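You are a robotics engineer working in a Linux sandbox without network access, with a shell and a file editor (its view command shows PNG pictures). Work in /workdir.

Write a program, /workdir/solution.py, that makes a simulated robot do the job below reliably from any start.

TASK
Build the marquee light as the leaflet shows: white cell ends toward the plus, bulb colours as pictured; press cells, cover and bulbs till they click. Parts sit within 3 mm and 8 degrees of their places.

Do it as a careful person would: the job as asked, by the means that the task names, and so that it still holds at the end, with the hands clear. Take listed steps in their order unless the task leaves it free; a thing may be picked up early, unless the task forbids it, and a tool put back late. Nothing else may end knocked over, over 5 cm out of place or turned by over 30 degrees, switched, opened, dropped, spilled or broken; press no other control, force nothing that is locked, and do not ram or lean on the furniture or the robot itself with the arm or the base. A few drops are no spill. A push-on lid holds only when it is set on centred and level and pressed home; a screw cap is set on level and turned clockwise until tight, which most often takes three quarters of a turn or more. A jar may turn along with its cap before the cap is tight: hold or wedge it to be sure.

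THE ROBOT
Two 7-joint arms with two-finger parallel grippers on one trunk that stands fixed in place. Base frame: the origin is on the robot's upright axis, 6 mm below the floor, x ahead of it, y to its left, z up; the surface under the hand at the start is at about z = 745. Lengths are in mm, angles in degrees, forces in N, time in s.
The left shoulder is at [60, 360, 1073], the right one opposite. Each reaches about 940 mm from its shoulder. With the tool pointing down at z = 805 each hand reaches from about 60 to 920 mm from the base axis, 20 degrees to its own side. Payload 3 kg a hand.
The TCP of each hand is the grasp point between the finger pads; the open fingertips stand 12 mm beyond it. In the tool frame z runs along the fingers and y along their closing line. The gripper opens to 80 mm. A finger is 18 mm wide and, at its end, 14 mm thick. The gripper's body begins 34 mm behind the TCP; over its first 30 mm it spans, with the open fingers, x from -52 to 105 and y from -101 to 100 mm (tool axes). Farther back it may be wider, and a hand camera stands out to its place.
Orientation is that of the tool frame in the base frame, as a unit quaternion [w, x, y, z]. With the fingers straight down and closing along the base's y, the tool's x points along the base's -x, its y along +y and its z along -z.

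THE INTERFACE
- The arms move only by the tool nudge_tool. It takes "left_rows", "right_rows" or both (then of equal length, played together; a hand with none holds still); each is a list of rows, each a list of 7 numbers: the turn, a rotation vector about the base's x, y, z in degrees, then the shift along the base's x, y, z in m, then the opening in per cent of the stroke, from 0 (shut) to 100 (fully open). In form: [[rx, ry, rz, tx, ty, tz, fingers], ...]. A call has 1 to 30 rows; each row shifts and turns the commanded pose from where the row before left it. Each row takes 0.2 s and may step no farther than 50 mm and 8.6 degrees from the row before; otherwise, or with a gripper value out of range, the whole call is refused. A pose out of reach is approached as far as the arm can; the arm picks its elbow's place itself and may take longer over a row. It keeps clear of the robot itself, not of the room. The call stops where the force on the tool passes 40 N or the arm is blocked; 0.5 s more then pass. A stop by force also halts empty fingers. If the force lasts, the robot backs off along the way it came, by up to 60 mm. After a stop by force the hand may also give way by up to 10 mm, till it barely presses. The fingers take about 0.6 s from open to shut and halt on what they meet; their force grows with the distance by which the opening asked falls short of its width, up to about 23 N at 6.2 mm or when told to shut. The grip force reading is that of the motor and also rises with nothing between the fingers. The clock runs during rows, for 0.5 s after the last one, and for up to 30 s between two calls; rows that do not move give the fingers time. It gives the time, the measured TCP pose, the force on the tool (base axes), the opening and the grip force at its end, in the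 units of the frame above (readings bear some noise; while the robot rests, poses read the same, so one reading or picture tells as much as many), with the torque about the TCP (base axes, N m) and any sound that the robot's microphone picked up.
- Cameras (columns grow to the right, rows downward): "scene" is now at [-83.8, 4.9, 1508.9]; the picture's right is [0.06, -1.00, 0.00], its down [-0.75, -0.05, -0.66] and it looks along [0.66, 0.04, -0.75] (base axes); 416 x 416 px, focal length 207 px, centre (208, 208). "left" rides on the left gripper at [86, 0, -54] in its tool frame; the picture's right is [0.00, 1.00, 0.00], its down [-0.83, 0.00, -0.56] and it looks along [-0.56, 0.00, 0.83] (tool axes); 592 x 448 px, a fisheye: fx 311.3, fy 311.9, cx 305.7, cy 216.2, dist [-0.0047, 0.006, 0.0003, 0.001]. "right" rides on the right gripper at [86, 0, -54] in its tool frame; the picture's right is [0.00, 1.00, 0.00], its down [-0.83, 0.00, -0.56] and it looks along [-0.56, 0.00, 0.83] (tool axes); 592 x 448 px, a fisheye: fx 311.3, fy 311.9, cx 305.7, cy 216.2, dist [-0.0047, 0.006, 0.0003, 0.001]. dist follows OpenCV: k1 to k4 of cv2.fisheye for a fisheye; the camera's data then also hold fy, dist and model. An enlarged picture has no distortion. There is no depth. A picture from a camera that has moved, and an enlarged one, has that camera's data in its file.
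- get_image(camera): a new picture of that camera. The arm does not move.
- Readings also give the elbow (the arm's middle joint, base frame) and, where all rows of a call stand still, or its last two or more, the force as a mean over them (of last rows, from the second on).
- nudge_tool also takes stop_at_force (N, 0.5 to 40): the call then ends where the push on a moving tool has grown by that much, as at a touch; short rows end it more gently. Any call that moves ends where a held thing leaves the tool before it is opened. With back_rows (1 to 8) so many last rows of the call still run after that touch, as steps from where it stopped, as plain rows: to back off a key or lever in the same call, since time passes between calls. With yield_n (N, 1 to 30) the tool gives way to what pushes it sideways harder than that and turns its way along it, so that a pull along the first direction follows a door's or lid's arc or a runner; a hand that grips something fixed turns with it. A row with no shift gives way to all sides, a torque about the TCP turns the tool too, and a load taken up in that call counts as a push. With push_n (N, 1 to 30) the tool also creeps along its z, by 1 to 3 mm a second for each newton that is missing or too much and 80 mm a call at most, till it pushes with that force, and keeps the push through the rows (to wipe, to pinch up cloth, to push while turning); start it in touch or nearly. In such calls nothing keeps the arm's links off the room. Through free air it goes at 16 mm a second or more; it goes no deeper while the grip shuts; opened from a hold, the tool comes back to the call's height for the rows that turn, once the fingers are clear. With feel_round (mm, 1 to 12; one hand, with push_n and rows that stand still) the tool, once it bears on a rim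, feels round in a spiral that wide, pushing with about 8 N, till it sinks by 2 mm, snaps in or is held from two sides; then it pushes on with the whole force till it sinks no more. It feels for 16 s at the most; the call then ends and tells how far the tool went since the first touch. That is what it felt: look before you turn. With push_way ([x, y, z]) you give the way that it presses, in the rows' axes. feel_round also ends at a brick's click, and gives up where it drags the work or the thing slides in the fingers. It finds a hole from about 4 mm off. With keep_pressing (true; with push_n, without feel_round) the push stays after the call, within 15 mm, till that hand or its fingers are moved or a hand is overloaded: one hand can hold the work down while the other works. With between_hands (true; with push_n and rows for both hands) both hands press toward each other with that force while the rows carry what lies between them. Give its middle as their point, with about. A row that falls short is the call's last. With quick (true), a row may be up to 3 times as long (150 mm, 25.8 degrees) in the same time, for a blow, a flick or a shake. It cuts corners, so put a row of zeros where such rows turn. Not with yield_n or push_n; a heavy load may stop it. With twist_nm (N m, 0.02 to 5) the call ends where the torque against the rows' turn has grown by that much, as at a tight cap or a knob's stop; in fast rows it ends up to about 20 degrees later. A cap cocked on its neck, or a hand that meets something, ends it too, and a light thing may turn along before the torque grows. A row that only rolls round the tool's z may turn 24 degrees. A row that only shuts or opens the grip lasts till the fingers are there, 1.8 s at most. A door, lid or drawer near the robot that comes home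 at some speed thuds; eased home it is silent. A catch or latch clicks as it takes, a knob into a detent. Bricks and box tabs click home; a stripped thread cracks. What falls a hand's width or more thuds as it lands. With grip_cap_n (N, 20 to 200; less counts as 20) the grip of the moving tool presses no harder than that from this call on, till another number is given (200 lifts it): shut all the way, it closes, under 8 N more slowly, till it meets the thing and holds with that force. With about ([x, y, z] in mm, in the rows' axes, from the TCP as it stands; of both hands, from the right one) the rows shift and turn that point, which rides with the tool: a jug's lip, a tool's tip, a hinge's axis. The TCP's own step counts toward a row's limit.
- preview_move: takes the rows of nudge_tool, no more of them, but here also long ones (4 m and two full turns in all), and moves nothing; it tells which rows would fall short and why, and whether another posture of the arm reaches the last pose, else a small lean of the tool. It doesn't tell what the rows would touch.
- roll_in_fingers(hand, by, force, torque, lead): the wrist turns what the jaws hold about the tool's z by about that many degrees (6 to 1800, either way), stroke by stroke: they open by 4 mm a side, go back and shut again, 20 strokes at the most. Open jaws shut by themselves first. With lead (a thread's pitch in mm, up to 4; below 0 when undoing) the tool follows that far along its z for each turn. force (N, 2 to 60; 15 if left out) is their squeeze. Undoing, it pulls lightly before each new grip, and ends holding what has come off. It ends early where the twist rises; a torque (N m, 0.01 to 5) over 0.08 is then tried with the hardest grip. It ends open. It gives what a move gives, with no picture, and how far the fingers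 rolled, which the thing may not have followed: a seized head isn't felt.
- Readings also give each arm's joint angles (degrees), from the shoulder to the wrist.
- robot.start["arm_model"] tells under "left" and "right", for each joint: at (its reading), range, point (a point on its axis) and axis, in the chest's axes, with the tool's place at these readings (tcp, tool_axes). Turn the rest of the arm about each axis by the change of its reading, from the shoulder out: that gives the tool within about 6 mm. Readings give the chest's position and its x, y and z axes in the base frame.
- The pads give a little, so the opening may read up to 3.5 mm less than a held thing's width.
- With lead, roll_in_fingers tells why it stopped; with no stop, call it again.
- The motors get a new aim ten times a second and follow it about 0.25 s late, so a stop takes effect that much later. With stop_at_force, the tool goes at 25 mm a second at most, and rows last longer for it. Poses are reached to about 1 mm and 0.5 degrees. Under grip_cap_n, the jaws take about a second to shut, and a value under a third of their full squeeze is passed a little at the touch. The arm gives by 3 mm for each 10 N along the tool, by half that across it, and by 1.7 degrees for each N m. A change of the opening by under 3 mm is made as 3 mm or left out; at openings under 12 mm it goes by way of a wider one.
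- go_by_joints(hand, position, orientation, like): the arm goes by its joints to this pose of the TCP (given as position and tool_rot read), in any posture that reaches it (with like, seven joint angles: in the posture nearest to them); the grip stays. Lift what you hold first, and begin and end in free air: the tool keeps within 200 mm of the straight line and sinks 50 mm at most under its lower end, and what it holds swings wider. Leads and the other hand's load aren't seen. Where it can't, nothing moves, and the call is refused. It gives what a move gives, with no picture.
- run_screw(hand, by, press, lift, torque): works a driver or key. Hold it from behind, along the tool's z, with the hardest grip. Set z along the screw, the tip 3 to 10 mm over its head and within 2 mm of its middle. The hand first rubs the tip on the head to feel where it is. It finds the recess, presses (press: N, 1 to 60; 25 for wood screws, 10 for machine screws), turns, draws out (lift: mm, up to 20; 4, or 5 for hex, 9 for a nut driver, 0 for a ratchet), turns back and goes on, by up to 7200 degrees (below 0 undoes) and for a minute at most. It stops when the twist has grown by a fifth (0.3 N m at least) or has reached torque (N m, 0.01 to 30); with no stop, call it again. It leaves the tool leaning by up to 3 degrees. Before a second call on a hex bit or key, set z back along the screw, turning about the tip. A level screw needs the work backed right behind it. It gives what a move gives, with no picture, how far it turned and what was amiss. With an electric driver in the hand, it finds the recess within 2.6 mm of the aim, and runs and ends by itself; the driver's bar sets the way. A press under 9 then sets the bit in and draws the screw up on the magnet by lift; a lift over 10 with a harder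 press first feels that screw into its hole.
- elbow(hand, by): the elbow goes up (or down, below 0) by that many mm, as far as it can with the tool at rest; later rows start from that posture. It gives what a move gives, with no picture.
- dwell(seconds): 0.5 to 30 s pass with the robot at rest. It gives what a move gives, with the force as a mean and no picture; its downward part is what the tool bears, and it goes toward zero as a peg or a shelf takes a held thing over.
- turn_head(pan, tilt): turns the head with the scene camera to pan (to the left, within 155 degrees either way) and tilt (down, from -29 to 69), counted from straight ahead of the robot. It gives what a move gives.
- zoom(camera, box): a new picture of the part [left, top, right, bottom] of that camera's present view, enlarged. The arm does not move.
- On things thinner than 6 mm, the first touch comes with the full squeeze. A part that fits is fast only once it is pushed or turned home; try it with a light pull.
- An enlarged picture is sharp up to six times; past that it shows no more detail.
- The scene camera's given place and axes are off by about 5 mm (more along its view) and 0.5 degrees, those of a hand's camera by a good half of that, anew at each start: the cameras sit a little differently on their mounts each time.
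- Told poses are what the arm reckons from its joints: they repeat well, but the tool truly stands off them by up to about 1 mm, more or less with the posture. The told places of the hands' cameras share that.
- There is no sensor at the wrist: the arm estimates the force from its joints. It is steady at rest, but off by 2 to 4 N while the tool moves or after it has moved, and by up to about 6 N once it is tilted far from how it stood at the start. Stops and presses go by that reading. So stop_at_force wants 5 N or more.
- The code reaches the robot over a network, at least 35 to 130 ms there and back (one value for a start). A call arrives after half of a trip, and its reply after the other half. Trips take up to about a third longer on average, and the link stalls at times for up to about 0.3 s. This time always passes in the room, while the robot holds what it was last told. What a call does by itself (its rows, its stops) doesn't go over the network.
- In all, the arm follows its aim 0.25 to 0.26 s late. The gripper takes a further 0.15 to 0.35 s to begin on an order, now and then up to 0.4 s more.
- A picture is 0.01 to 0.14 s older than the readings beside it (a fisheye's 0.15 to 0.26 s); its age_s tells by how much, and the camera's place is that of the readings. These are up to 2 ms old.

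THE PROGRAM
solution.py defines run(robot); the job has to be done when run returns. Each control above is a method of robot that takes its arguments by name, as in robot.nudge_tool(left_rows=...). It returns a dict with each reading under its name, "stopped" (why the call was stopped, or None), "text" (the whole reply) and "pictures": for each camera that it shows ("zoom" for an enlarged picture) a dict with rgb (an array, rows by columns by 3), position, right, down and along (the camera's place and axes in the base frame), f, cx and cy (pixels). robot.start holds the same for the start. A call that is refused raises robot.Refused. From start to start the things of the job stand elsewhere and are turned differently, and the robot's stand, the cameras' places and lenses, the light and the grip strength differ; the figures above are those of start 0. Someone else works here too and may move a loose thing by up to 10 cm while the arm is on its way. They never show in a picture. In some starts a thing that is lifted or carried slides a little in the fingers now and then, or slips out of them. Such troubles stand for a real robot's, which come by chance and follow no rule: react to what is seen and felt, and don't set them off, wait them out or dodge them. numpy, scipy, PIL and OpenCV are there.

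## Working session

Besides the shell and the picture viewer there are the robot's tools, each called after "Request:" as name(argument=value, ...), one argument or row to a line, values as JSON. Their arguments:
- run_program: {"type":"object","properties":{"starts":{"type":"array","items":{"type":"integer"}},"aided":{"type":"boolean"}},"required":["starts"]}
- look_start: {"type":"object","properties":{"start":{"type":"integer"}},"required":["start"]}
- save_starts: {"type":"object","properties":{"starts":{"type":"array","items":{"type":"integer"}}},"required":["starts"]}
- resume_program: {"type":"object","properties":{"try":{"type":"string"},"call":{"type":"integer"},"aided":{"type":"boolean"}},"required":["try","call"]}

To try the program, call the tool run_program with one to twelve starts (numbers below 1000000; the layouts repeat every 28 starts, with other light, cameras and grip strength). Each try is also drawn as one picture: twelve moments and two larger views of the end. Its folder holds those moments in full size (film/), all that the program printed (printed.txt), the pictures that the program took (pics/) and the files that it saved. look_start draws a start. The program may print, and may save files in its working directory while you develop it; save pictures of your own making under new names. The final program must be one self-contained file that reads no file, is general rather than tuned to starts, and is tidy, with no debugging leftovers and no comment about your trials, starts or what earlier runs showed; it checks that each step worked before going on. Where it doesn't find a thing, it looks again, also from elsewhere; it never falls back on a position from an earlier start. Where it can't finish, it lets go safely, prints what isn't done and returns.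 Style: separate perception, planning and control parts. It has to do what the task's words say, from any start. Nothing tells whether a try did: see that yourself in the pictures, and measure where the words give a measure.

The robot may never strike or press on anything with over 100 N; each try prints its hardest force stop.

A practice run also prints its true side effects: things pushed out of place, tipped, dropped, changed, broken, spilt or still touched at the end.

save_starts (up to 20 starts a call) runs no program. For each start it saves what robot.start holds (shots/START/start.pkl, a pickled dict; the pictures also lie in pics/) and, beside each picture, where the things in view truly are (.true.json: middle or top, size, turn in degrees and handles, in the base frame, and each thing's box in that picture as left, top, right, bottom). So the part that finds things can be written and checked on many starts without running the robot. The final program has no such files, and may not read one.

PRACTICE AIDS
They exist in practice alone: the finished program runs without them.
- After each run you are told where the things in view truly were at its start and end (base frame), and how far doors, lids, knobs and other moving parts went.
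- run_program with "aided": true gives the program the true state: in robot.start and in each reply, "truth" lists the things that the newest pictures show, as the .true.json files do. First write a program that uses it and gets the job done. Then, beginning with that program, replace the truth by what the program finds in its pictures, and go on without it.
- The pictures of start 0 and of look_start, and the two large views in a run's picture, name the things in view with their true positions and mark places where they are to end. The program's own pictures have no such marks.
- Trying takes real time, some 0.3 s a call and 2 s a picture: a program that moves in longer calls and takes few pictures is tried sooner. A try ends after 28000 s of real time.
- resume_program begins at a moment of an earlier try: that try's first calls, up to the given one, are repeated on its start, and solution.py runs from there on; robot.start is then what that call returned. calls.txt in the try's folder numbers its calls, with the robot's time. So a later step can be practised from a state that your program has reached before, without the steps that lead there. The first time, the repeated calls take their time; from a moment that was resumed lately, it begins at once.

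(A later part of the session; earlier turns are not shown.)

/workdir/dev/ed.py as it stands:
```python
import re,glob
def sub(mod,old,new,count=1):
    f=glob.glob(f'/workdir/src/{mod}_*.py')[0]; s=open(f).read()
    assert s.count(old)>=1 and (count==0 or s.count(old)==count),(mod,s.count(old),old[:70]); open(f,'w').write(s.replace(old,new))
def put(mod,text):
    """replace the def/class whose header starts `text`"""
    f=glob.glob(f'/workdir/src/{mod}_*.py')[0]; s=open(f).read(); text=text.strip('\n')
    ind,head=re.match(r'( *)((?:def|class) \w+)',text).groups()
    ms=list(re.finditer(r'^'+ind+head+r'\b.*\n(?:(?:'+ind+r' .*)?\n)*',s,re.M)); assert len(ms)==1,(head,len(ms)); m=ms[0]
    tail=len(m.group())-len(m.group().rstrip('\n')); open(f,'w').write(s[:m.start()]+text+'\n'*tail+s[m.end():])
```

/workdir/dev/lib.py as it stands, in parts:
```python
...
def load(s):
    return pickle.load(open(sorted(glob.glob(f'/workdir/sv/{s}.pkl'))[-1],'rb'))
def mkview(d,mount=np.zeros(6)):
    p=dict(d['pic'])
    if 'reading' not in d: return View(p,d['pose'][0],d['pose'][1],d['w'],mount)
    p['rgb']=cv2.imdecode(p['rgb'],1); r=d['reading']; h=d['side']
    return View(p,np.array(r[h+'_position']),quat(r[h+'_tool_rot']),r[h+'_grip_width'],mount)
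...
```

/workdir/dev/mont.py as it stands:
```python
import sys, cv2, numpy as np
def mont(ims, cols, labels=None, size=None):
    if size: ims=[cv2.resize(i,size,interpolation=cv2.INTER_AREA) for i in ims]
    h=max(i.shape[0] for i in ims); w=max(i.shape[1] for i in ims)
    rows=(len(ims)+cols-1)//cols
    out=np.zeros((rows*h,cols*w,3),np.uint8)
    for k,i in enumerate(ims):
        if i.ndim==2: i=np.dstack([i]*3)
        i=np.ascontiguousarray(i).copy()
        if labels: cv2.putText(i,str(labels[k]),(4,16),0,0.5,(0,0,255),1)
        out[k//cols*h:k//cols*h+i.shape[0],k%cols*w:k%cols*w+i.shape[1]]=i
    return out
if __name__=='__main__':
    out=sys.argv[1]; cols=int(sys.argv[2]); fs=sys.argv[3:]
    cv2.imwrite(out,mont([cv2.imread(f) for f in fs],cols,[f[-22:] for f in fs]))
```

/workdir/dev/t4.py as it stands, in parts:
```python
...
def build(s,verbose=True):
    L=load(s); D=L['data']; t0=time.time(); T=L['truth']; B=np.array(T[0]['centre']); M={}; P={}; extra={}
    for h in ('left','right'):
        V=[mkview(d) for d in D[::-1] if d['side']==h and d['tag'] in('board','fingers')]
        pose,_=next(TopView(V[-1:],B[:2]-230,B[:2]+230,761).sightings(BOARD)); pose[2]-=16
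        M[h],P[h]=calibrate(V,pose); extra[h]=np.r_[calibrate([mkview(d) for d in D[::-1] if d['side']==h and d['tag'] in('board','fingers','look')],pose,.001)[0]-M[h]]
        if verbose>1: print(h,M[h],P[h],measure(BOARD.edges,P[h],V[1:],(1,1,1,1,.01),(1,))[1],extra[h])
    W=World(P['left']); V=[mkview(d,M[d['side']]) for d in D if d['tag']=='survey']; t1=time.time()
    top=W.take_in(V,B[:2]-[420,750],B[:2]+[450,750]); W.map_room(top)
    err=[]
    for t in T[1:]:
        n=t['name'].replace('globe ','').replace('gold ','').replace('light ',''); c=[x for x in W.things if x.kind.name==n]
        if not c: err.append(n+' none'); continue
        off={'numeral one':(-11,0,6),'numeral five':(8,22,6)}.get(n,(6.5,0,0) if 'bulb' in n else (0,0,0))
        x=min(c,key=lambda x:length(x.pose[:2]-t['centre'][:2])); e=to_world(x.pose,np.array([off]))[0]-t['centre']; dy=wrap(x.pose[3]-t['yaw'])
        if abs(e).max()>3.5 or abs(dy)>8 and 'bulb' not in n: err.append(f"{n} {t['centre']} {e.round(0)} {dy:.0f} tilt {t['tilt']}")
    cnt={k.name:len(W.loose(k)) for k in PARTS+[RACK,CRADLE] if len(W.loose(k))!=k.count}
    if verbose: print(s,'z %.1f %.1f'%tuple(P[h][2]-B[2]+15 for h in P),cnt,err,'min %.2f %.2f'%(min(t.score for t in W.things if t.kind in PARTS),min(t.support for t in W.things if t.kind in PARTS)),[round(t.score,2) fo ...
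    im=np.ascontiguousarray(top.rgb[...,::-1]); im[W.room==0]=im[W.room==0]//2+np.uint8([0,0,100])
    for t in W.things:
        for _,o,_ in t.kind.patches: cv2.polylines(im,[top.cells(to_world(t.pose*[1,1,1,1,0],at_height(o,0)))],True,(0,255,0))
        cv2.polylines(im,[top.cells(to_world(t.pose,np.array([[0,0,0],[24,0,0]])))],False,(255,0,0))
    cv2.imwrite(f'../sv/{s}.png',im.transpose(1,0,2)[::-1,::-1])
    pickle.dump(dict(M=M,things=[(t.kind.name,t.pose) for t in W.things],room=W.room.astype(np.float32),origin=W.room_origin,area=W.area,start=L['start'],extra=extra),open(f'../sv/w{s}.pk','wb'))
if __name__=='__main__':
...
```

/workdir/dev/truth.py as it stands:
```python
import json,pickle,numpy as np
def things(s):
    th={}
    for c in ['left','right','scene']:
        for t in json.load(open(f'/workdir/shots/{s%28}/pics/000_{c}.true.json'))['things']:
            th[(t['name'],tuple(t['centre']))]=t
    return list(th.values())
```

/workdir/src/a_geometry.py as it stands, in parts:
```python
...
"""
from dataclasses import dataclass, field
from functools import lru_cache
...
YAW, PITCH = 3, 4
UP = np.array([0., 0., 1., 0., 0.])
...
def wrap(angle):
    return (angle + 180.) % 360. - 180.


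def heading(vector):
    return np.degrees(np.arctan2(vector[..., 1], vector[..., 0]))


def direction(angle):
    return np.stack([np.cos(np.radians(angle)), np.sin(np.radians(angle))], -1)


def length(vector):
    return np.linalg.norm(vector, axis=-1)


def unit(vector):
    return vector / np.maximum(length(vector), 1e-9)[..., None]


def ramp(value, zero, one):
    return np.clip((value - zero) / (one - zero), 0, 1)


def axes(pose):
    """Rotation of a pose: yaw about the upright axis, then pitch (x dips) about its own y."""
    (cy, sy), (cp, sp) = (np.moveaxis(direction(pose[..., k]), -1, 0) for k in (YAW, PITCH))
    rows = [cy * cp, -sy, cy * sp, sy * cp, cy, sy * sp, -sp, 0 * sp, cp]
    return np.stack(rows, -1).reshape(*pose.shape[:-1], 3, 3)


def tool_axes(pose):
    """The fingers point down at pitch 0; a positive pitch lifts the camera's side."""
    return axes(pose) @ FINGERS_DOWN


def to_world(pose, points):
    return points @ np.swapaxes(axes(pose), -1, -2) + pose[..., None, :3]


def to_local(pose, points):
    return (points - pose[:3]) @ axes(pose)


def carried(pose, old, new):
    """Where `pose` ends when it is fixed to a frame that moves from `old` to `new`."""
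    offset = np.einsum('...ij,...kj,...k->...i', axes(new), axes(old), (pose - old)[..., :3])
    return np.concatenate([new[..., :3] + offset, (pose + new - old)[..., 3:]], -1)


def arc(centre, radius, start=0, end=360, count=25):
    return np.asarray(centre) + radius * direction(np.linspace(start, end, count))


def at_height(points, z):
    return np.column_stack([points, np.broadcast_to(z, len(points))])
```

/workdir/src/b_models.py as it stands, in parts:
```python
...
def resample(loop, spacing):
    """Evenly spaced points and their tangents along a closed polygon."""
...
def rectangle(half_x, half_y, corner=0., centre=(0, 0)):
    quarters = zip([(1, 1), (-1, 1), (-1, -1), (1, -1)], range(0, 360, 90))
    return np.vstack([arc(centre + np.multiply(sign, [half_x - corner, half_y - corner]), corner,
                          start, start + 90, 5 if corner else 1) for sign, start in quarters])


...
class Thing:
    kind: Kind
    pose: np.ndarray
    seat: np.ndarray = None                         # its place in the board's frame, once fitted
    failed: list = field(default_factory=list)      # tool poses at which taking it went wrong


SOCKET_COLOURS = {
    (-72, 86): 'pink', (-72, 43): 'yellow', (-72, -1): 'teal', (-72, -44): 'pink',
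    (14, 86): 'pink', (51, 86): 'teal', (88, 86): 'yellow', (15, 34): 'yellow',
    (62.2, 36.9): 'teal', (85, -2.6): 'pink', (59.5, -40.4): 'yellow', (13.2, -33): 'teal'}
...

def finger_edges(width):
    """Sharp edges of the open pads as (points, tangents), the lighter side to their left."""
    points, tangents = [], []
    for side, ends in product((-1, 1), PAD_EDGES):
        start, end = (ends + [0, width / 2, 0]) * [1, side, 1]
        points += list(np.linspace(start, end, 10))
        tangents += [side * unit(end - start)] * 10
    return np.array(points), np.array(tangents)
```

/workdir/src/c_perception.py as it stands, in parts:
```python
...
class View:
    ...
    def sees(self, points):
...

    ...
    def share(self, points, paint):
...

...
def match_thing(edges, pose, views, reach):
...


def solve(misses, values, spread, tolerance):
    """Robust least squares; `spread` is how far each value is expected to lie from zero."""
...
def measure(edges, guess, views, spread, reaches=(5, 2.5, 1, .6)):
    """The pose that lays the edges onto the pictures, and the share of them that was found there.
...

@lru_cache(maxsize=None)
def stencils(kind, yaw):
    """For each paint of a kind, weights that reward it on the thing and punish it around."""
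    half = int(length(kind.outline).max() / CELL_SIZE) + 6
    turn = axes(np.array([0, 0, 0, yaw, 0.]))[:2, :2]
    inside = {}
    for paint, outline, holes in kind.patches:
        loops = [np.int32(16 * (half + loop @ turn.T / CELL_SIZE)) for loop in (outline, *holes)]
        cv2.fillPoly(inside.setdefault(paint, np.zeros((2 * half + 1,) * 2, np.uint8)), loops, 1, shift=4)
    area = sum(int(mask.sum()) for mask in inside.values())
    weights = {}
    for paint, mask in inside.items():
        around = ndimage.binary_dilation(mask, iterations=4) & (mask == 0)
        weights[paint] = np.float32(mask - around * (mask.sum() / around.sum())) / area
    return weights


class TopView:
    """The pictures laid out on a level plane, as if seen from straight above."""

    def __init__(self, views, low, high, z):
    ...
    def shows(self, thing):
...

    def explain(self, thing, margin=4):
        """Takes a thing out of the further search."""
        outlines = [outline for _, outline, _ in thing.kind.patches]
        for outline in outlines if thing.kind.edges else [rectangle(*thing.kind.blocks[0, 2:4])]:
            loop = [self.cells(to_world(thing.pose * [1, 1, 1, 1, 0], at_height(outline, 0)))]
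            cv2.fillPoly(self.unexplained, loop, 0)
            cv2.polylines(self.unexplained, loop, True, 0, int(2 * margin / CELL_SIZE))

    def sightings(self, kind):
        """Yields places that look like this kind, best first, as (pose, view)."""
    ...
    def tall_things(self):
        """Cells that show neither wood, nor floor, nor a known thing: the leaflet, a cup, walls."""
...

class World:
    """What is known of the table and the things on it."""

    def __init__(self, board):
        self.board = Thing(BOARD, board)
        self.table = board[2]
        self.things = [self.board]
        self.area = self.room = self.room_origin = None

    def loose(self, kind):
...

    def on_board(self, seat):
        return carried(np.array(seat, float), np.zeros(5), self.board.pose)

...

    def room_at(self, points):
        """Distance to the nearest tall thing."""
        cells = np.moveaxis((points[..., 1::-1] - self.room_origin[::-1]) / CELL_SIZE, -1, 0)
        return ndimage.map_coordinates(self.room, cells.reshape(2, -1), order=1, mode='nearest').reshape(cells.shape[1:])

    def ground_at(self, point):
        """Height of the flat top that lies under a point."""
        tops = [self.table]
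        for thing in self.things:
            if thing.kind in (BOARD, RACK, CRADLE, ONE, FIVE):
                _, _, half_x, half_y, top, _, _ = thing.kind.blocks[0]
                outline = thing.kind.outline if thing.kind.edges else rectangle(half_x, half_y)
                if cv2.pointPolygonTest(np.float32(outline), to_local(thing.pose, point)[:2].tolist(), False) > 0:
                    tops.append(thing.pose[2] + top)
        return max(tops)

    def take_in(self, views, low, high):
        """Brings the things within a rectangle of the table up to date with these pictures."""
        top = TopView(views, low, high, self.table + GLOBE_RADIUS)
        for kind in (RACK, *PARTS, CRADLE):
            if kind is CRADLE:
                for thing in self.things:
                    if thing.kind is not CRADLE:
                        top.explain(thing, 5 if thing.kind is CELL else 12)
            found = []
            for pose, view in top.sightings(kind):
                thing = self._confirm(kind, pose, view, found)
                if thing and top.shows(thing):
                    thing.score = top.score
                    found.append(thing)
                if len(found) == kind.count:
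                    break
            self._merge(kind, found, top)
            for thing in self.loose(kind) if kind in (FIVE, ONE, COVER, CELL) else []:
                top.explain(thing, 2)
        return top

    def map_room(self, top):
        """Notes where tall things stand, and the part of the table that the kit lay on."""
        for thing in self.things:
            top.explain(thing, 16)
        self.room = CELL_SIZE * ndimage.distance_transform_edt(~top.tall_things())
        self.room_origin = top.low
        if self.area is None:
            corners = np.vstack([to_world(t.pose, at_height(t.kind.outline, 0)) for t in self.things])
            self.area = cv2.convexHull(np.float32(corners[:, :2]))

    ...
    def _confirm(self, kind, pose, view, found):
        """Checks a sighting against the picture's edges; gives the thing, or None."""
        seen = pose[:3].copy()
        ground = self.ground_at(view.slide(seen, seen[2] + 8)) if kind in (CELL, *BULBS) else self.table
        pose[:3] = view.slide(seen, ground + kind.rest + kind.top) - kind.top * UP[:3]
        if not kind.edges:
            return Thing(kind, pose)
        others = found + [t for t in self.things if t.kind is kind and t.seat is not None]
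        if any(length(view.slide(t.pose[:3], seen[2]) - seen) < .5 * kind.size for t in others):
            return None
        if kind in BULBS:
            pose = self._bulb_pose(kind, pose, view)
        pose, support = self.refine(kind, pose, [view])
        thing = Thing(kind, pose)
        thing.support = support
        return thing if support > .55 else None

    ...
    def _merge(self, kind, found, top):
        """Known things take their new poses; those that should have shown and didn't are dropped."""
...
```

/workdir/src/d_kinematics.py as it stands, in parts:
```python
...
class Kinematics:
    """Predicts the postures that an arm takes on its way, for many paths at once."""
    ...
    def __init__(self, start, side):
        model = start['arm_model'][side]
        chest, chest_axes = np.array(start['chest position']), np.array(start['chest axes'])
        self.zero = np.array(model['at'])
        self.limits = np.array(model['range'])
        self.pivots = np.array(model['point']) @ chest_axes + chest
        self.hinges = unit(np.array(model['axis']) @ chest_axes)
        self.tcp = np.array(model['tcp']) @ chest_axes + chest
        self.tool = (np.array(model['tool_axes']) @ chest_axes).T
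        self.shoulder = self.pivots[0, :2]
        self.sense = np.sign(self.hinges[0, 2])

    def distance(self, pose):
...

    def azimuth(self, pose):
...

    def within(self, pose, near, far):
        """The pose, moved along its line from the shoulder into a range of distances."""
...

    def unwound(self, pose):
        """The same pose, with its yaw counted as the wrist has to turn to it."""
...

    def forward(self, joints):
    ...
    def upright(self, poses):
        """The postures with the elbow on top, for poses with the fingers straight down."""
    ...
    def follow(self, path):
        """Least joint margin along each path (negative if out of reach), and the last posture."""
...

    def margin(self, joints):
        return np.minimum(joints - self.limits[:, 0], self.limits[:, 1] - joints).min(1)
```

```bash
cd /workdir/dev && cat > t9.py <<'E'
from lib import *
for s in (28,30,32,50):
  L=load(s); Wd=pickle.load(open(f'../sv/w{s}.pk','rb')); B=Wd['things'][0][1]; print(s,L['truth'][0]['centre'],L['truth'][0]['yaw'])
  for h in ('left','right'):
    M=Wd['M'][h]
    for d in [d for d in L['data'] if d['side']==h and d['tag'] in('board','look')]:
        v=mkview(d,M)
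        if v.sees(to_world(B,at_height(SOCKETS,30))).mean()<.6: continue
        x=np.zeros(7)
        def pose_pts(x,p): return to_world(B+[*x[:4],0],p@Rotation.from_rotvec([x[4],x[5],0],degrees=True).as_matrix().T)
        def misses(x): return np.hstack([m.misses(pose_pts(x,m.points))-x[6] for m in ms])
        p,sup=measure(BOARD.edges,B,[v],(3,3,3,1,.01),(2,1,.6)); ms=match_thing(BOARD.edges,p,[v],.6); x[:4]=(p-B)[:4]; r0=np.median(abs(misses(x)))
        x=solve(misses,x,np.array([3,3,3,1,1,1,.2]),.2)
        print('  ',h,d['tag'],(p-B)[:4],'%.2f %.3f'%(sup,r0),x,'%.3f'%np.median(abs(misses(x))))
E
python3 t9.py
```

```text
28 [729.0, 98.0, 758.0] -6.0
   left board [-0.05 -0.05  0.33  0.01] 0.98 0.102 [-0.02 -0.05  0.04  0.01  0.03 -0.18  0.02] 0.087
   left board [ 0.08  0.03 -0.02  0.02] 0.99 0.133 [ 0.09  0.03 -0.09  0.02  0.   -0.03 -0.08] 0.111
   left board [-0.05  0.01  0.13 -0.04] 0.99 0.116 [-0.08  0.02  0.2  -0.03  0.05 -0.01 -0.11] 0.084
   right board [-0.13  0.83  0.77 -0.09] 0.99 0.243 [-0.12  0.86  0.63 -0.11  0.02 -0.06 -0.19] 0.072
   right board [-0.23  0.7   0.66 -0.19] 1.00 0.198 [-0.2   0.69  0.56 -0.25 -0.12 -0.06  0.02] 0.165
   right board [-0.31  0.65  0.92 -0.09] 0.95 0.155 [-0.38  0.62  1.03 -0.13 -0.09 -0.06 -0.13] 0.101
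30 [649.0, 193.0, 759.0] 87.0
   left board [ 0.02  0.01  0.1  -0.04] 0.99 0.126 [ 0.02  0.01  0.07 -0.06  0.12 -0.2  -0.1 ] 0.063
   left board [-0.07 -0.1   0.13  0.04] 0.98 0.097 [-0.05 -0.08 -0.07  0.04 -0.08 -0.17 -0.06] 0.073
   left board [ 0.08 -0.09  0.17 -0.02] 0.99 0.103 [ 0.08 -0.08  0.28 -0.02  0.01 -0.16 -0.13] 0.074
   right board [-0.11  0.4  -0.94 -0.33] 0.98 0.195 [-0.34  0.21 -0.27 -0.27  0.31  0.08 -0.19] 0.147
   right board [ 0.41  0.7  -2.32 -0.46] 0.98 0.410 [ 0.1   0.53 -1.81 -0.38  0.24  0.07  0.13] 0.281
   right board [-0.12  0.19 -1.12 -0.25] 0.95 0.209 [-0.49 -0.25 -0.54 -0.18  0.25  0.16 -0.02] 0.138
32 [596.0, 144.0, 750.0] -105.0
   left board [ 0.18 -0.04  0.18 -0.01] 0.97 0.146 [ 0.19 -0.03 -0.01  0.01  0.1   0.22  0.1 ] 0.088
   left board [-0.16  0.06  0.3   0.07] 0.98 0.120 [-0.15  0.08  0.03  0.08  0.14  0.15  0.1 ] 0.091
   left board [-0.15 -0.15  0.19 -0.06] 0.95 0.157 [-0.16 -0.16  0.21 -0.04  0.11  0.14  0.08] 0.095
   right board [ 0.84 -0.27  0.79 -0.31] 0.98 0.158 [ 0.8  -0.29  1.03 -0.32  0.01 -0.12  0.03] 0.139
   right board [ 0.83 -0.07  0.67 -0.33] 0.99 0.198 [ 0.72 -0.14  0.99 -0.35 -0.05 -0.09  0.04] 0.150
   right board [ 0.96  0.02  0.22 -0.19] 1.00 0.280 [ 0.77 -0.13  0.82 -0.19 -0.18 -0.15  0.09] 0.164
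50 [677.0, -62.0, 761.0] 73.0
   left board [ 0.03 -0.09  0.49 -0.02] 0.98 0.096 [ 0.04 -0.07  0.49 -0.   -0.01 -0.15 -0.09] 0.076
   left board [-0.13  0.13  0.33  0.02] 0.98 0.086 [-0.24  0.19  0.61  0.05  0.1  -0.11 -0.05] 0.073
   left board [-0.16 -0.   -0.14 -0.05] 0.99 0.246 [-0.39  0.14  0.37 -0.04  0.15 -0.16  0.09] 0.134
   right board [ 0.3  -0.16 -0.35 -0.18] 0.98 0.244 [ 0.35 -0.18 -0.6  -0.24 -0.35 -0.04  0.24] 0.147
   right board [-0.1  -0.36  0.76 -0.25] 0.99 0.142 [-0.15 -0.37  1.04 -0.26  0.08  0.05 -0.06] 0.137
   right board [ 0.09 -0.1   0.25 -0.11] 0.98 0.165 [ 0.02 -0.13  0.59 -0.12  0.03  0.18 -0.02] 0.127
```

```bash
cd /workdir/dev && cat > t10.py <<'E'
from lib import *
from truth import things
L=load(28); print({t['name'] for s in range(28) for t in things(s)})
print(L['truth'][0]); 
K=Kinematics(L['start'],'left'); print(K.limits.T,K.zero); j=K.upright(np.array([[600,200,850,0,0.]])); print(j); t,R,P,H=K.forward(j); print(t,P[0])
print(Kinematics(L['start'],'right').limits.T)
for pitch,dy in ((0,0),(-12,0),(-24,0),(-24,45),(-24,90),(-24,180),(25,180),(35,180),(50,180),(55,180),(50,135),(50,225),(50,90),(50,-90),(50,45),(50,0)):
  o=[]
  for z in (760,793):
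    r=np.arange(250,920,5.); P=np.c_[K.shoulder+r[:,None]*direction(-10),0*r+z,0*r-10+dy,0*r+pitch]; P=K.unwound(P); N=K.within(P,330,720); N[:,2]=845; N[:,4]=0
    t0=time.time(); m,j=K.follow([N,P+65*UP,P]); ok=m>2
    o.append((r[ok].min(),r[ok].max(),ok.sum()*5-5==np.ptp(r[ok]),j[ok][-1][3].round(),j[ok][-5][3].round()) if ok.any() else None)
  print(pitch,dy,*[np.array(x,float) for x in o],round(time.time()-t0,2))
E
python3 t10.py; grep -n "go_by_joints" -B2 -A3 e*.py base*.py | head -40
```

```text
{'gold numeral one', 'pink globe bulb', 'yellow globe bulb', 'teal globe bulb', 'marquee board', 'light cell', 'gold numeral five'}
{'name': 'marquee board', 'centre': [729.0, 98.0, 758.0], 'size': [252.0, 228.0, 30.0], 'yaw': -6.0, 'tilt': 0, 'foot_top_z': [743.0, 773.0]}
[[-164.  -99. -164.    6. -164.  -33. -209.]
 [ 164.   99.  164.  174.  164.  179.  119.]] [ 11.09   9.36   5.2  117.62  -0.94  52.99  16.83]
[[ 16.5   22.36   0.   124.54   0.    33.08  16.5 ]]
[[600. 200. 850.]] [[  59.94  359.99 1072.9 ]
 [  59.94  359.99 1072.9 ]
 [ 175.29  325.82 1365.12]
 [ 248.42  304.18 1333.7 ]
 [ 515.68  225.   1056.99]
 [ 515.68  225.   1056.99]
 [ 600.05  200.01  950.  ]]
[[-164.  -99. -164.    6. -164.  -33. -209.]
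 [ 164.   99.  164.  174.  164.  179.  119.]]
0 0 [310. 790.   1.  45.  60.] [315. 795.   1.  45.  59.] 0.01
-12 0 [345. 835.   1.  35.  55.] [355. 840.   1.  35.  55.] 0.01
-24 0 [435. 865.   1.  33.  54.] [395. 870.   1.  37.  55.] 0.01
-24 45 [480. 845.   1.  34.  55.] [485. 850.   1.  36.  55.] 0.01
-24 90 [615. 790.   1.  37.  55.] [610. 795.   1.  36.  55.] 0.01
-24 180 [250. 710.   1.  31.  54.] [250. 710.   1.  38.  56.] 0.01
25 180 [450. 865.   1.  37.  56.] [410. 875.   1.  30.  54.] 0.01
35 180 [575. 880.   1.  38.  56.] [550. 890.   1.  35.  55.] 0.01
50 180 [735. 890.   1.  33.  54.] [725. 900.   1.  35.  55.] 0.01
55 180 [780. 885.   1.  38.  55.] [770. 900.   1.  32.  54.] 0.01
50 135 nan nan 0.01
50 225 [320. 870.   0.  33.  53.] [330. 880.   1.  30.  53.] 0.01
50 90 [250. 770.   1.  32.  53.] [250. 775.   1.  36.  54.] 0.01
50 -90 [250. 770.   1.  32.  53.] [250. 775.   1.  36.  54.] 0.01
50 45 [250. 655.   1.  32.  54.] [250. 660.   1.  33.  54.] 0.01
50 0 [250. 605.   1.  38.  56.] [250. 610.   1.  37.  56.] 0.01
e10.py-14-                t=a.s['t']; w=time.time()
e10.py-15-                try:
e10.py:16:                    a.s=robot.go_by_joints(hand='left',position=a.s['left_position'],orientation=a.s['left_tool_rot'],like=[az,j[1],0,j[3],0,j[5],dy]); a.sync()
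e10.py-17-                    print('reset',j,a.s['left_joint angles'],a.s['t']-t,time.time()-w)
e10.py-18-                except robot.Refused as e: print(e)
e10.py-19-    r=robot.preview_move(left_rows=[[0,0,0,.4,0,0,100],[0,0,90,-.4,0,0,100]]); print({k:v for k,v in r.items() if k!='truth'})
```

```bash
cd /workdir && cat > src/e_planning.py <<'E'


# ======================================================================================
# Planning: keeping clear
# ======================================================================================

LEAST_CLEARANCE, GOOD_CLEARANCE = 2.5, 9.
TALL_MARGIN = 8.
CARRY_HEIGHT, HOVER_HEIGHT = 105., 78.


def clearance(world, points, ignore=None):
    """Each point's distance from the table and what stands on it, as far as that matters."""
    flat = points.reshape(-1, 3)
    gaps = np.minimum(flat[:, 2] - world.table, world.room_at(flat) - TALL_MARGIN)
    low = np.flatnonzero(flat[:, 2] < world.table + 70)
    for thing in world.things:
        near = low[np.abs(flat[low, :2] - thing.pose[:2]).max(1) < thing.kind.size + GOOD_CLEARANCE]
        if thing is ignore or not len(near):
            continue
        blocks = np.float32(thing.kind.blocks[:1 if thing.standing else None])
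        x, y, half_x, half_y, top, corner, bevel = blocks.T
        near = near[flat[near, 2] < thing.pose[2] + top.max() + GOOD_CLEARANCE]
        u, v, w = np.float32(to_local(level(thing.pose), flat[near])).T[..., None]
        aside = corner_distance(abs(u - x) - half_x, abs(v - y) - half_y, corner)
        gaps[near] = np.minimum(gaps[near], corner_distance(aside, w - top, bevel).min(1))
    return gaps.reshape(points.shape[:-1])


def corner_distance(a, b, radius):
    """Signed distance from a rounded corner, given the distances from its two faces."""
    a, b = a + radius, b + radius
    return np.hypot(np.maximum(a, 0), np.maximum(b, 0)) + np.minimum(np.maximum(a, b), 0) - radius


def crowding(world, points, ignore=None):
    """For each set of points, a cost that grows as they near things, and is infinite at a touch."""
    gaps = clearance(world, points, ignore)
    cost = np.sqrt((ramp(gaps, GOOD_CLEARANCE, LEAST_CLEARANCE) ** 4).sum(-1))
    return np.where(gaps.min(-1) < LEAST_CLEARANCE, np.inf, 2 * cost)


def hand_at(poses, openings):
    points, spread = hand_points()
    points = points + np.multiply.outer(openings, spread)
    return points @ np.swapaxes(tool_axes(poses), -1, -2) + poses[..., None, :3]


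def upright_near(world, arm, poses, room=130.):
    """Poses near the given ones at which the hand points down and is free to turn about."""
    poses = level(arm.within(poses, 340, 720))
    poses[..., 2] = np.maximum(poses[..., 2], world.table + CARRY_HEIGHT)
    for _ in range(12):
        lack = np.maximum(room - world.room_at(poses), 0)
        poses = arm.within(poses, 340, np.maximum(arm.distance(poses) - np.minimum(2 * lack, 30), 340))
    return poses


def hover_over(world, poses):
    poses = np.array(poses)
    poses[..., 2] = np.maximum(poses[..., 2] + 45, world.table + HOVER_HEIGHT)
    return poses


def strain(world, arm, poses, ignore=None):
    """For each pose, a cost that grows toward the arm's limits, and is infinite beyond them."""
    poses = arm.unwound(poses)
    start, hover = upright_near(world, arm, poses), hover_over(world, poses)
    margin, joints = arm.follow([start, hover, poses])
    cost = 3 * ramp(margin, 15, 2) ** 2 + 4 * ramp(joints[:, 3], 70, 30) ** 2
    cost += crowding(world, arm.wrist_points(joints), ignore)
    cost += crowding(world, hand_at((start + hover) / 2, FULL_OPENING / 2), ignore)
    return np.where(margin < 2, np.inf, cost)


def rate(world, arm, poses, openings, thing):
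    """How awkward it is for an arm to take or leave `thing` at each of these tool poses."""
    flat, openings = poses.reshape(-1, 5), np.broadcast_to(openings, poses.shape[:-1]).ravel()
    cost = np.where(arm.distance(flat) < 905, 0., np.inf)
    for term in (lambda some: crowding(world, hand_at(flat[some], openings[some]), thing),
                 lambda some: strain(world, arm, flat[some], thing)):
        open_ones = np.flatnonzero(np.isfinite(cost))
        for first in range(0, len(open_ones), 600):
            cost[open_ones[first:first + 600]] += term(open_ones[first:first + 600])
    return cost.reshape(poses.shape[:-1])


def vantage(arm, target, height, turn=0., far=600.):
    """A tool pose whose camera looks at the target from as straight above as the arm allows."""
    eye = arm.within([*target[:2], target[2] + height], 280, far)
    yaw = arm.azimuth(target) + turn
    pose = np.array([*eye, yaw, 20 - np.degrees(np.arctan2((target[:2] - eye[:2]) @ direction(yaw), height))])
    pose[:3] -= tool_axes(pose) @ CAMERA_PLACE
    return pose


def close_vantage(world, arm, target, turn=0.):
    """A vantage for a close look that keeps the hand away from tall things."""
    poses = np.array([vantage(arm, target, 260, turn, far) for far in range(580 if turn else 630, 300, -20)])
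    roomy = world.room_at(hand_at(poses, FULL_OPENING)).min(1) > 25
    return poses[roomy.argmax() if roomy.any() else -1]


# ======================================================================================
# Planning: grasps
# ======================================================================================

PICK_GAP, RELEASE_GAP = 15., 8.
PITCHES = (0, -12, -24, 22, 36, 50)


@dataclass(eq=False)
class Grasp:
    tool: np.ndarray        # pose of the hand
    part: np.ndarray        # pose of the thing that it goes with
    width: float
    cost: float
    firm: bool              # good enough to fit the thing with
    style: tuple            # equal for grasps that hold the thing alike

    def tool_for(self, part):
        return carried(self.tool, self.part, part)


def grasp_at(part, anchor, turn, pitch, width, cost=0., firm=True, depth=7., drop=5.):
    """Pinches `anchor` of a level part `depth` beyond the TCP; a leaning hand holds it lower."""
    tool = np.array([*to_world(level(part), np.array([anchor], float))[0], part[YAW] + turn, pitch])
    tool[:3] -= tool_axes(tool) @ [-drop * np.sin(np.radians(pitch)), 0, depth]
    return Grasp(tool, part, width, cost, firm, (*anchor, turn, pitch, depth))


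def lying_bulb_grasps(part):
    """A bulb can be stood up only if the fingers close square to its stem, leaning well over."""
    globe = dict(anchor=(0, 0, 0), width=2 * GLOBE_RADIUS, depth=6, drop=2)
    for turn, pitch, cost in ((180, 50, 0), (180, 45, .5), (180, 40, 1.5), (0, -24, 2.5), (0, -29, 3)):
        yield grasp_at(part, turn=turn, pitch=pitch, cost=cost, **globe)
    for turn, pitch in product(range(0, 360, 15), PITCHES):
        askew = abs(wrap(2 * turn)) / 2
        if askew <= 45:
            cost = abs(pitch) / 40 + (askew / 35) ** 2
            yield grasp_at(part, turn=turn, pitch=pitch + .1, cost=cost, firm=False, **globe)
        else:
            cost = abs(pitch) / 40 + 10 - askew / 18
            yield grasp_at(part, (6 * np.sin(np.radians(askew)) ** 6, 0, 0), turn, pitch, 35, cost, False, 4.5, 2)
        if pitch == PITCHES[-1]:
            yield grasp_at(part, (0, 0, 1), turn, pitch, 22 + askew / 5, cost + 6, False, 9.5, -5)


def standing_bulb_grasps(part):
    for yaw, (turn, pitch) in product(range(0, 360, 15), [(180, 0), (180, -12), (180, -24), (0, 25), (0, 50)]):
        yield grasp_at(np.array([*part[:3], yaw, 90]), (0, 0, 0), turn, pitch, 2 * GLOBE_RADIUS,
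                       abs(pitch) / 25, depth=5, drop=2)


def pinches(kind):
    """Where a flat or long part can be pinched: (anchor, closing direction, width, cost, firm)."""
    if kind is CELL:
        return [((x, 0, 0), 90, 14, abs(x) / 6, x == 0) for x in (0, -10, 10, -18, 18)] + [((0, 0, 0), 0, 50, 3, False)]
    if kind is COVER:
        return [((x, 0, 10), 90, 29.4, abs(x) / 8, x == 0) for x in (0, -15, 15, -30, 30)]
    if kind is ONE:
        return [((0, y, 7), 0, 36, abs(y - 4) / 8, abs(y - 4) < 25) for y in (4, -8, 16, -20, 28, -35, -50)]
    return [((*43 * direction(angle), 7), angle, 36, abs(angle - 45) / 25, angle > -20) for angle in range(45, -121, -15)]


def grasps_of(thing):
    if thing.kind in BULBS:
        return list((standing_bulb_grasps if thing.standing else lying_bulb_grasps)(thing.pose))
    return [grasp_at(thing.pose, anchor, closing + side, pitch, width, cost + abs(pitch) / 20, firm)
            for (anchor, closing, width, cost, firm), side, pitch in product(pinches(thing.kind), (-90, 90), PITCHES)]


# ======================================================================================
# Planning: transfers
# ======================================================================================

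REGRASP_COST, DEAD_END_COST = 6., 40.


@dataclass(eq=False)
class Transfer:
    """One arm takes a thing and leaves it at `goal`: in a seat, or on the table for a better grasp."""
    cost: float
    arm: Kinematics = None
    grasp: Grasp = None
    goal: np.ndarray = None
    seat: np.ndarray = None


def cheapest(transfers, count=1):
    return sorted((t for t in transfers if np.isfinite(t.cost)), key=lambda t: t.cost)[:count]


def rate_grasps(world, arm, thing, grasps, parts, gap):
    """Costs of each grasp (rows) with the thing at each of these poses (columns)."""
    tools = np.array([grasp.tool_for(parts) for grasp in grasps]).reshape(len(grasps), len(parts), 5)
    return rate(world, arm, tools, np.array([grasp.width + gap for grasp in grasps])[:, None], thing)


def ways_to_take(world, arm, thing):
    """The best feasible grasp of each style, as transfers that lack a goal."""
    grasps = grasps_of(thing)
    tools = np.array([grasp.tool for grasp in grasps])
    costs = rate(world, arm, tools, [grasp.width + PICK_GAP for grasp in grasps], thing)
    for failed in thing.failed:
        costs += 4 * ramp(length((tools - failed)[:, :3]) + length(wrap(tools - failed)[:, 3:]), 40, 10)
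    ways = cheapest([Transfer(cost + grasp.cost, arm, grasp) for cost, grasp in zip(costs, grasps)], None)
    return cheapest({way.grasp.style: way for way in reversed(ways)}.values(), None)


def ways_to_seat(world, thing, ways, seats):
    """Completes ways of one arm with the best seat for each; a symmetric part may turn in its seat."""
    ways = [way for way in ways if way.grasp.firm]
    if not ways:
        return []
    turns = range(0, 360, max(thing.kind.symmetry, 6))
    seats = np.array([np.add(seat, [0, 0, 0, turn, 0]) for seat in seats for turn in turns])
    goals = world.on_board(seats)
    costs = rate_grasps(world, ways[0].arm, thing, [way.grasp for way in ways], goals, RELEASE_GAP)
    return [replace(way, cost=way.cost + row.min(), goal=goals[row.argmin()], seat=seats[row.argmin()])
            for way, row in zip(ways, costs)]


def free_places(world, arms, thing):
    """Poses on the open table at which the thing can be laid down, with a cost for each."""
    kind = thing.kind
    low, high = world.area.min(0)[0], world.area.max(0)[0]
    spots = np.array([spot for spot in product(*map(np.arange, low, high, (15, 15)))
                      if cv2.pointPolygonTest(world.area, np.float32(spot).tolist(), True) > 30])
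    pitch = LYING_PITCH if kind in BULBS else 0
    places = np.array([[[*spot, world.table + kind.rest, yaw, pitch] for yaw in range(0, 360, 20)] for spot in spots])
    footprint = np.vstack([resample(rectangle(*b[2:4], b[5], b[:2]), 12)[0] for b in kind.blocks[-12:]])
    gaps = world.free_space(thing)(to_world(level(places), at_height(footprint, 0))).min(-1)
    costs = 5 * ramp(gaps, 35, 10) ** 2 + length(spots - world.board.pose[:2])[:, None] / 300
    costs[gaps < 10] = np.inf
    chosen = []
    for spot in np.argsort(costs.min(1) + ramp(np.max([arm.distance(spots) for arm in arms], 0), 700, 900)):
        if np.isfinite(costs[spot].min()) and len(chosen) < 24 and all(length(spots[chosen] - spots[spot]) > 50):
            chosen.append(spot)
    usable = np.isfinite(costs[chosen])
    return places[chosen][usable], costs[chosen][usable]


def ways_by_table(world, arms, thing, takes, seats):
    """Transfers that lay the thing down where one of the arms can take it well and seat it."""
    places, place_costs = free_places(world, arms, thing)
    if not len(places):
        return []
    onward = DEAD_END_COST + np.min([arm.distance(places) for arm in arms], 0) / 50
    for arm in arms:
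        later = [Transfer(grasp.cost, arm, grasp) for grasp in grasps_of(Thing(thing.kind, places[0]))]
        for way in cheapest(ways_to_seat(world, thing, later, seats), 2):
            onward = np.minimum(onward, way.cost + rate_grasps(world, arm, thing, [way.grasp], places, PICK_GAP)[0])
    best = np.argsort(onward + place_costs)[:150]
    transfers = []
    for way in (way for ways in takes for way in ways[:4]):
        costs = rate_grasps(world, way.arm, thing, [way.grasp], places[best], PICK_GAP)[0] + (onward + place_costs)[best]
        transfers.append(replace(way, cost=way.cost + costs.min() + REGRASP_COST, goal=places[best][costs.argmin()]))
    return transfers


def plan_transfer(world, arms, thing, seats):
    """The next move that brings a thing toward one of these seats, or None if there is none."""
    takes = [ways_to_take(world, arm, thing) for arm in arms]
    transfers = cheapest(way for ways in takes for way in ways_to_seat(world, thing, ways, seats))
    if not transfers or transfers[0].cost > 2 * REGRASP_COST:
        transfers = cheapest(transfers + ways_by_table(world, arms, thing, takes, seats))
    return transfers[0] if transfers else None


def plan_press(world, arms, thing, point):
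    """An arm and a tool pose whose shut fingertips rest on a point of the thing, or None."""
    tools = np.array([[*point, yaw, pitch] for yaw in range(0, 360, 10) for pitch in (0, -12, -24, 22, 36)], float)
    tools[:, :3] -= FINGERTIP * tool_axes(tools)[..., 2]
    costs = np.array([rate(world, arm, tools, 0., thing) + abs(tools[:, PITCH]) / 10 for arm in arms])
    index, best = np.unravel_index(costs.argmin(), costs.shape)
    return (arms[index], tools[best]) if np.isfinite(costs.min()) else None
E
cd dev && cat > p1.py <<'E'
from ed import *
sub('a','from dataclasses import dataclass, field','from dataclasses import dataclass, field, replace')
put('a','''
def carried(pose, old, new):
    """Where `pose` ends when it is fixed to a frame that moves from `old` to `new`."""
    offset = axes(new) @ np.swapaxes(axes(old), -1, -2) @ (pose - old)[..., :3, None]
    yaw = (pose + new - old)[..., YAW]
    pitch = pose[..., PITCH] + (new - old)[..., PITCH] * np.cos(np.radians(pose - old)[..., YAW])
    return np.concatenate([new[..., :3] + offset[..., 0], np.stack([yaw, pitch], -1)], -1)
''')
sub('a','def tool_axes(pose):','''def level(pose):
    return pose * np.array([1., 1., 1., 1., 0.])


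def tool_axes(pose):''')
sub('b','''taking it went wrong
''','''taking it went wrong

    @property
    def standing(self):
        return self.pose[PITCH] > 60
''')
sub('b','def finger_edges(width):','''@lru_cache(maxsize=None)
def hand_points():
    """Points on the shut hand, and how each moves as it opens.

    The fingers are drawn a little short, since their tips are meant to come near the table.
    """
    outline = [(0, 9), (4.5, 9), (9, 9), (14, 8), (14.5, 2), (15.5, -3), (16, -7), (22, -14), (30, -21), (37, -28),
               (0, 3), (0, -3), (-4, 7), (-4, 0)]
    fingers = [(x, side * y, min(z, 9 - abs(x) / 3), side / 2) for side in (-1, 1) for y, z in outline
               for x in np.linspace(-FINGER_HALF_WIDTH, FINGER_HALF_WIDTH, 4)]
    slabs = [(102, [(-31, -50), (-20, -37), (0, -37), (20, -37), (31, -50)]),
             (15, [(-40, -48), (-52, -48), (-52, -62), (-52, -76), (-52, -89)]),
             (12, [(70, -56), (83, -51), (95, -48.5), (101, -57), (107.5, -66.5), (100, -80)])]
    body = [(x, y, z, 0) for half, corners in slabs for x, z in corners for y in np.linspace(-half, half, 2 + half // 7)]
    flange = [(*spot, z, 0) for radius, z in ((45, -100), (55, -140), (65, -180)) for spot in arc((0, 0), radius, 0, 330, 12)]
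    points = np.array(fingers + body + flange)
    return points[:, :3], np.outer(points[:, 3], [0, 1, 0])


def finger_edges(width):''')
sub('d','''    def margin(self, joints):''','''    def wrist_points(self, joints):
        """Points on the underside of the wrist's housing."""
        _, _, pivots, hinges = self.forward(joints)
        bowl = np.vstack([at_height(arc((0, 0), radius, 0, 315, 8), z) for radius, z in arc((0, 0), 56, -75, 0, 3)])
        centres = pivots[:, 5, None] + np.linspace(-60, 60, 5)[:, None] * hinges[:, 5, None]
        return (centres[:, :, None] + bowl).reshape(len(joints), -1, 3)

    def margin(self, joints):''')
sub('d','''        model = start['arm_model'][side]
''','''        model = start['arm_model'][side]
        self.side = side
''')
put('c','''
    def room_at(self, points):
        """Distance to the nearest tall thing."""
        return self.room.at(points)

    def free_space(self, ignore):
        """A map of the distance to the nearest thing of any height."""
        free = np.uint8(self.room.distances > 40)
        for thing in self.things:
            for x, y, half_x, half_y, _, corner, _ in thing.kind.blocks if thing is not ignore else []:
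                loop = to_world(level(thing.pose), at_height(rectangle(half_x, half_y, corner, (x, y)), 0))
                cv2.fillConvexPoly(free, np.int32((loop[:, :2] - self.room.origin) / CELL_SIZE), 0)
        return DistanceMap(free, self.room.origin)
''')
sub('c','class World:','''class DistanceMap:
    """How far each place on the table lies from the nearest cell that isn't free."""

    def __init__(self, free, origin):
        self.distances = CELL_SIZE * np.minimum(cv2.distanceTransform(np.uint8(free), cv2.DIST_L2, 5), 1000)
        self.origin = origin

    def at(self, points):
        cells = (points[..., 1::-1] - self.origin[::-1]).reshape(-1, 2).T / CELL_SIZE
        return ndimage.map_coordinates(self.distances, cells, order=1, mode='nearest').reshape(points.shape[:-1])


class World:''')
sub('c','self.area = self.room = self.room_origin = None','self.room = DistanceMap(np.ones((2, 2)), np.zeros(2))\n        self.area = None')
sub('c','''        self.room = CELL_SIZE * ndimage.distance_transform_edt(~top.tall_things())
        self.room_origin = top.low
''','''        self.room = DistanceMap(~top.tall_things(), top.low)
        top.unexplained = np.uint8(top.seen & (self.room.distances > 10))
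        for thing in self.things:
            if thing.kind is not CRADLE:
                top.explain(thing, 5 if thing.kind is CELL else 12)
        self._find(CRADLE, top)
''')
put('c','''
    def take_in(self, views, low, high):
        """Brings the things within a rectangle of the table up to date with these pictures."""
        top = TopView(views, low, high, self.table + GLOBE_RADIUS)
        for kind in (RACK, *PARTS):
            if len(self.seated(kind)) < kind.count:
                self._find(kind, top)
            for thing in self.loose(kind) if kind in (FIVE, ONE, COVER, CELL) else []:
                top.explain(thing, 2)
        return top

    def _find(self, kind, top):
        found = []
        for pose, view in top.sightings(kind):
            thing = self._confirm(kind, pose, view, found)
            if thing and top.shows(thing):
                thing.score = top.score
                found.append(thing)
            if len(found) + len(self.seated(kind)) == kind.count:
                break
        self._merge(kind, found, top)
''')
sub('c','''    def on_board(self, seat):''','''    def seated(self, kind):
        return [thing for thing in self.things if thing.kind is kind and thing.seat is not None]

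    def on_board(self, seat):''')
sub('c','found + [t for t in self.things if t.kind is kind and t.seat is not None]','found + self.seated(kind)')
sub('c','thing.pose * [1, 1, 1, 1, 0]','level(thing.pose)')
sub('e','world.free_space(thing)(to','world.free_space(thing).at(to')
s=open('t4.py').read().replace('W.room==0','W.room.distances==0').replace('room=W.room.astype(np.float32),origin=W.room_origin','room=W.room.distances>0,origin=W.room.origin'); open('t4.py','w').write(s)
E
python3 p1.py && python3 t4.py 1 28 30 32 50 && cat > t11.py <<'E'
from lib import *
KINDS={k.name:k for k in PARTS+[BOARD,RACK,CRADLE]}
def world(s):
    D=pickle.load(open(f'../sv/w{s}.pk','rb')); W=World(D['things'][0][1]); W.things+=[Thing(KINDS[n],p) for n,p in D['things'][1:]]; W.room=DistanceMap(D['room'],D['origin']); W.area=D['area']
    return W,[Kinematics(D['start'],h) for h in('left','right')]
def sim(s,verbose):
    W,arms=world(s); t0=time.time(); out=[]
    for kind,seats in STEPS:
        seats=list(seats)
        for th in sorted(W.loose(kind),key=lambda t:length(t.pose[:2]-W.board.pose[:2])):
            o=''
            for n in range(4):
                p=plan_transfer(W,arms,th,seats)
                if p is None: o+=f'!NONE({th.pose.round()} r={min(a.distance(th.pose) for a in arms):.0f})'; break
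                if verbose: print('  ',kind.name,p.arm.side,'%.1f'%p.cost,p.grasp.tool.round(),'->',p.grasp.tool_for(p.goal).round(),p.seat)
                o+=f'{p.arm.side[0]}{p.grasp.tool[4]:.0f}:{p.cost:.0f}'; th.pose=p.goal
                if p.seat is not None: break
            if p is None or p.seat is None: o+='!FAIL'; th.seat=np.array(seats[0]); th.pose=W.on_board(th.seat)
            else: th.seat=p.seat
            seats=[x for x in seats if length(th.seat[:2]-x[:2])>1]; out.append(o)
    print(s,'%.0fs'%(time.time()-t0),' '.join(out))
if __name__=='__main__':
    for s in sys.argv[2:]: sim(int(s),int(sys.argv[1]))
E
python3 t11.py 0 28 30 32 50
```

```text
28 z -1.0 -0.3 {} [] min 0.67 0.84 [0.79, 0.33] 6.0s
30 z -0.3 -2.2 {} ['yellow bulb [913.0, -99.0, 753.0] [-6. -8. -0.] -81 tilt 74'] min 0.66 0.72 [0.86, 0.3] 5.8s
32 z -1.4 -0.7 {} [] min 0.63 0.75 [0.76, 0.25] 5.8s
50 z -0.4 -0.3 {} [] min 0.61 0.77 [0.87, 0.25] 5.8s
28 5s !NONE([ 585. -124.  749.  274.   -1.] r=576)!FAIL l0:5 l0:3 l0:5 l0:3 r45:3 r22:10l50:2 r40:4 l45:2 r45:2 r-24:4 r40:4 r0:9l50:2 r50:2 l50:2 r-24:8 r50:2
30 11s l0:59l0:59l0:59l0:59!FAIL r-12:62l0:59l0:59l0:59!FAIL r0:56l0:56l0:56l0:56!FAIL l0:3 l0:3 r40:3 r0:11l50:2 r-24:3 r45:3 !NONE([805. 114. 755. 154.  16.] r=784)!FAIL l-24:10l50:2 l45:2 !NONE([ 906. -101.  755.  276.   16.] r=885)!FAIL l-24:4 l45:3 l50:2 l50:2
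32 9s l0:6 l-24:25l0:6 l0:3 l0:4 l0:9 l-12:11l50:2 l50:2 r-24:11l50:2 r-24:3 l50:2 l50:2 l-12:18l50:2 r40:3 l-12:11l50:2 l50:2 r50:2 r50:2
50 8s r-12:9 r0:7 r0:3 l0:3 l36:22l0:4 r50:2 r-12:9l50:2 r50:2 r50:2 r40:3 r-24:5 r45:3 r0:9r50:2 r-12:10r50:2 l50:2 r45:2 r0:9r50:2
```

```bash
cd /workdir/dev && cat > t12.py <<'E'
from t11 import *
from truth import things
print(sorted(t['centre'][2]-15 for s in range(28) for t in things(s) if 'board' in t['name']))
ims=[]
for s in (28,30,32,50):
    W,arms=world(s); L=load(s); M=pickle.load(open(f'../sv/w{s}.pk','rb'))['M']; b=W.board.pose[:3]
    ring=arc(b[:2],60,0,359,360); n=unit(-((W.room_at(ring)-W.room_at(b))[:,None]*(ring-b[:2])).sum(0)); d=W.room_at(b); foot=np.r_[b[:2]+d*n,b[2]]
    V=[mkview(x,M[x['side']]) for x in L['data'] if x['tag'] in('survey','board')]; out=[]
    for th in range(8,44,2):
        u,w=np.meshgrid(np.arange(-260,260,1.5),np.arange(0,360,1.5)); P=foot+u[...,None]*np.r_[n[1],-n[0],0]+w[...,None]*np.r_[n*np.sin(np.radians(th)),np.cos(np.radians(th))]
        I=np.array([np.where(v.sees(P),v.share(P,'bright'),np.nan) for v in V]); ok=(np.isfinite(I).sum(0)>1)&(abs(u)<180)&(w>20)&(w<110); out.append(np.nanstd(I[:,ok],0).mean())
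        if th==22: ims.append(np.uint8(np.exp(np.nan_to_num(np.nanmax(np.nan_to_num(I),0)))*.9)[::-1])
    print(s,heading(n).round(1),d,W.board.pose[3].round(1),[t.pose[3] for t in W.things if t.kind in(RACK,CRADLE)],8+2*np.argmin(out),np.round(out,2))
cv2.imwrite('../v/a.png',mont(ims,4))
E
python3 t12.py
```

```text
[731.0, 731.0, 732.0, 733.0, 734.0, 735.0, 735.0, 736.0, 738.0, 738.0, 740.0, 741.0, 741.0, 741.0, 745.0, 745.0, 746.0, 746.0, 747.0, 747.0, 747.0, 747.0, 748.0, 749.0, 749.0, 749.0, 749.0, 750.0]
28 -8.2 181.43698 353.6 [np.float64(80.0), np.float64(176.0)] 28 [0.37 0.35 0.33 0.31 0.28 0.25 0.22 0.19 0.16 0.14 0.11 0.12 0.15 0.18 0.21 0.23 0.26 0.28]
30 -0.0 194.00381 87.6 [np.float64(92.0), np.float64(4.0)] 30 [0.36 0.34 0.33 0.31 0.29 0.26 0.24 0.21 0.19 0.16 0.13 0.11 0.12 0.14 0.16 0.18 0.2  0.22]
32 -13.1 217.62924 255.4 [np.float64(76.0), np.float64(76.0)] 28 [0.3  0.3  0.29 0.27 0.25 0.23 0.19 0.16 0.12 0.09 0.09 0.12 0.15 0.17 0.19 0.21 0.22 0.23]
50 -17.0 267.54434 73.2 [np.float64(76.0), np.float64(168.0)] 30 [0.35 0.35 0.34 0.33 0.31 0.29 0.26 0.23 0.2  0.17 0.13 0.1  0.1  0.13 0.16 0.19 0.21 0.23]
```

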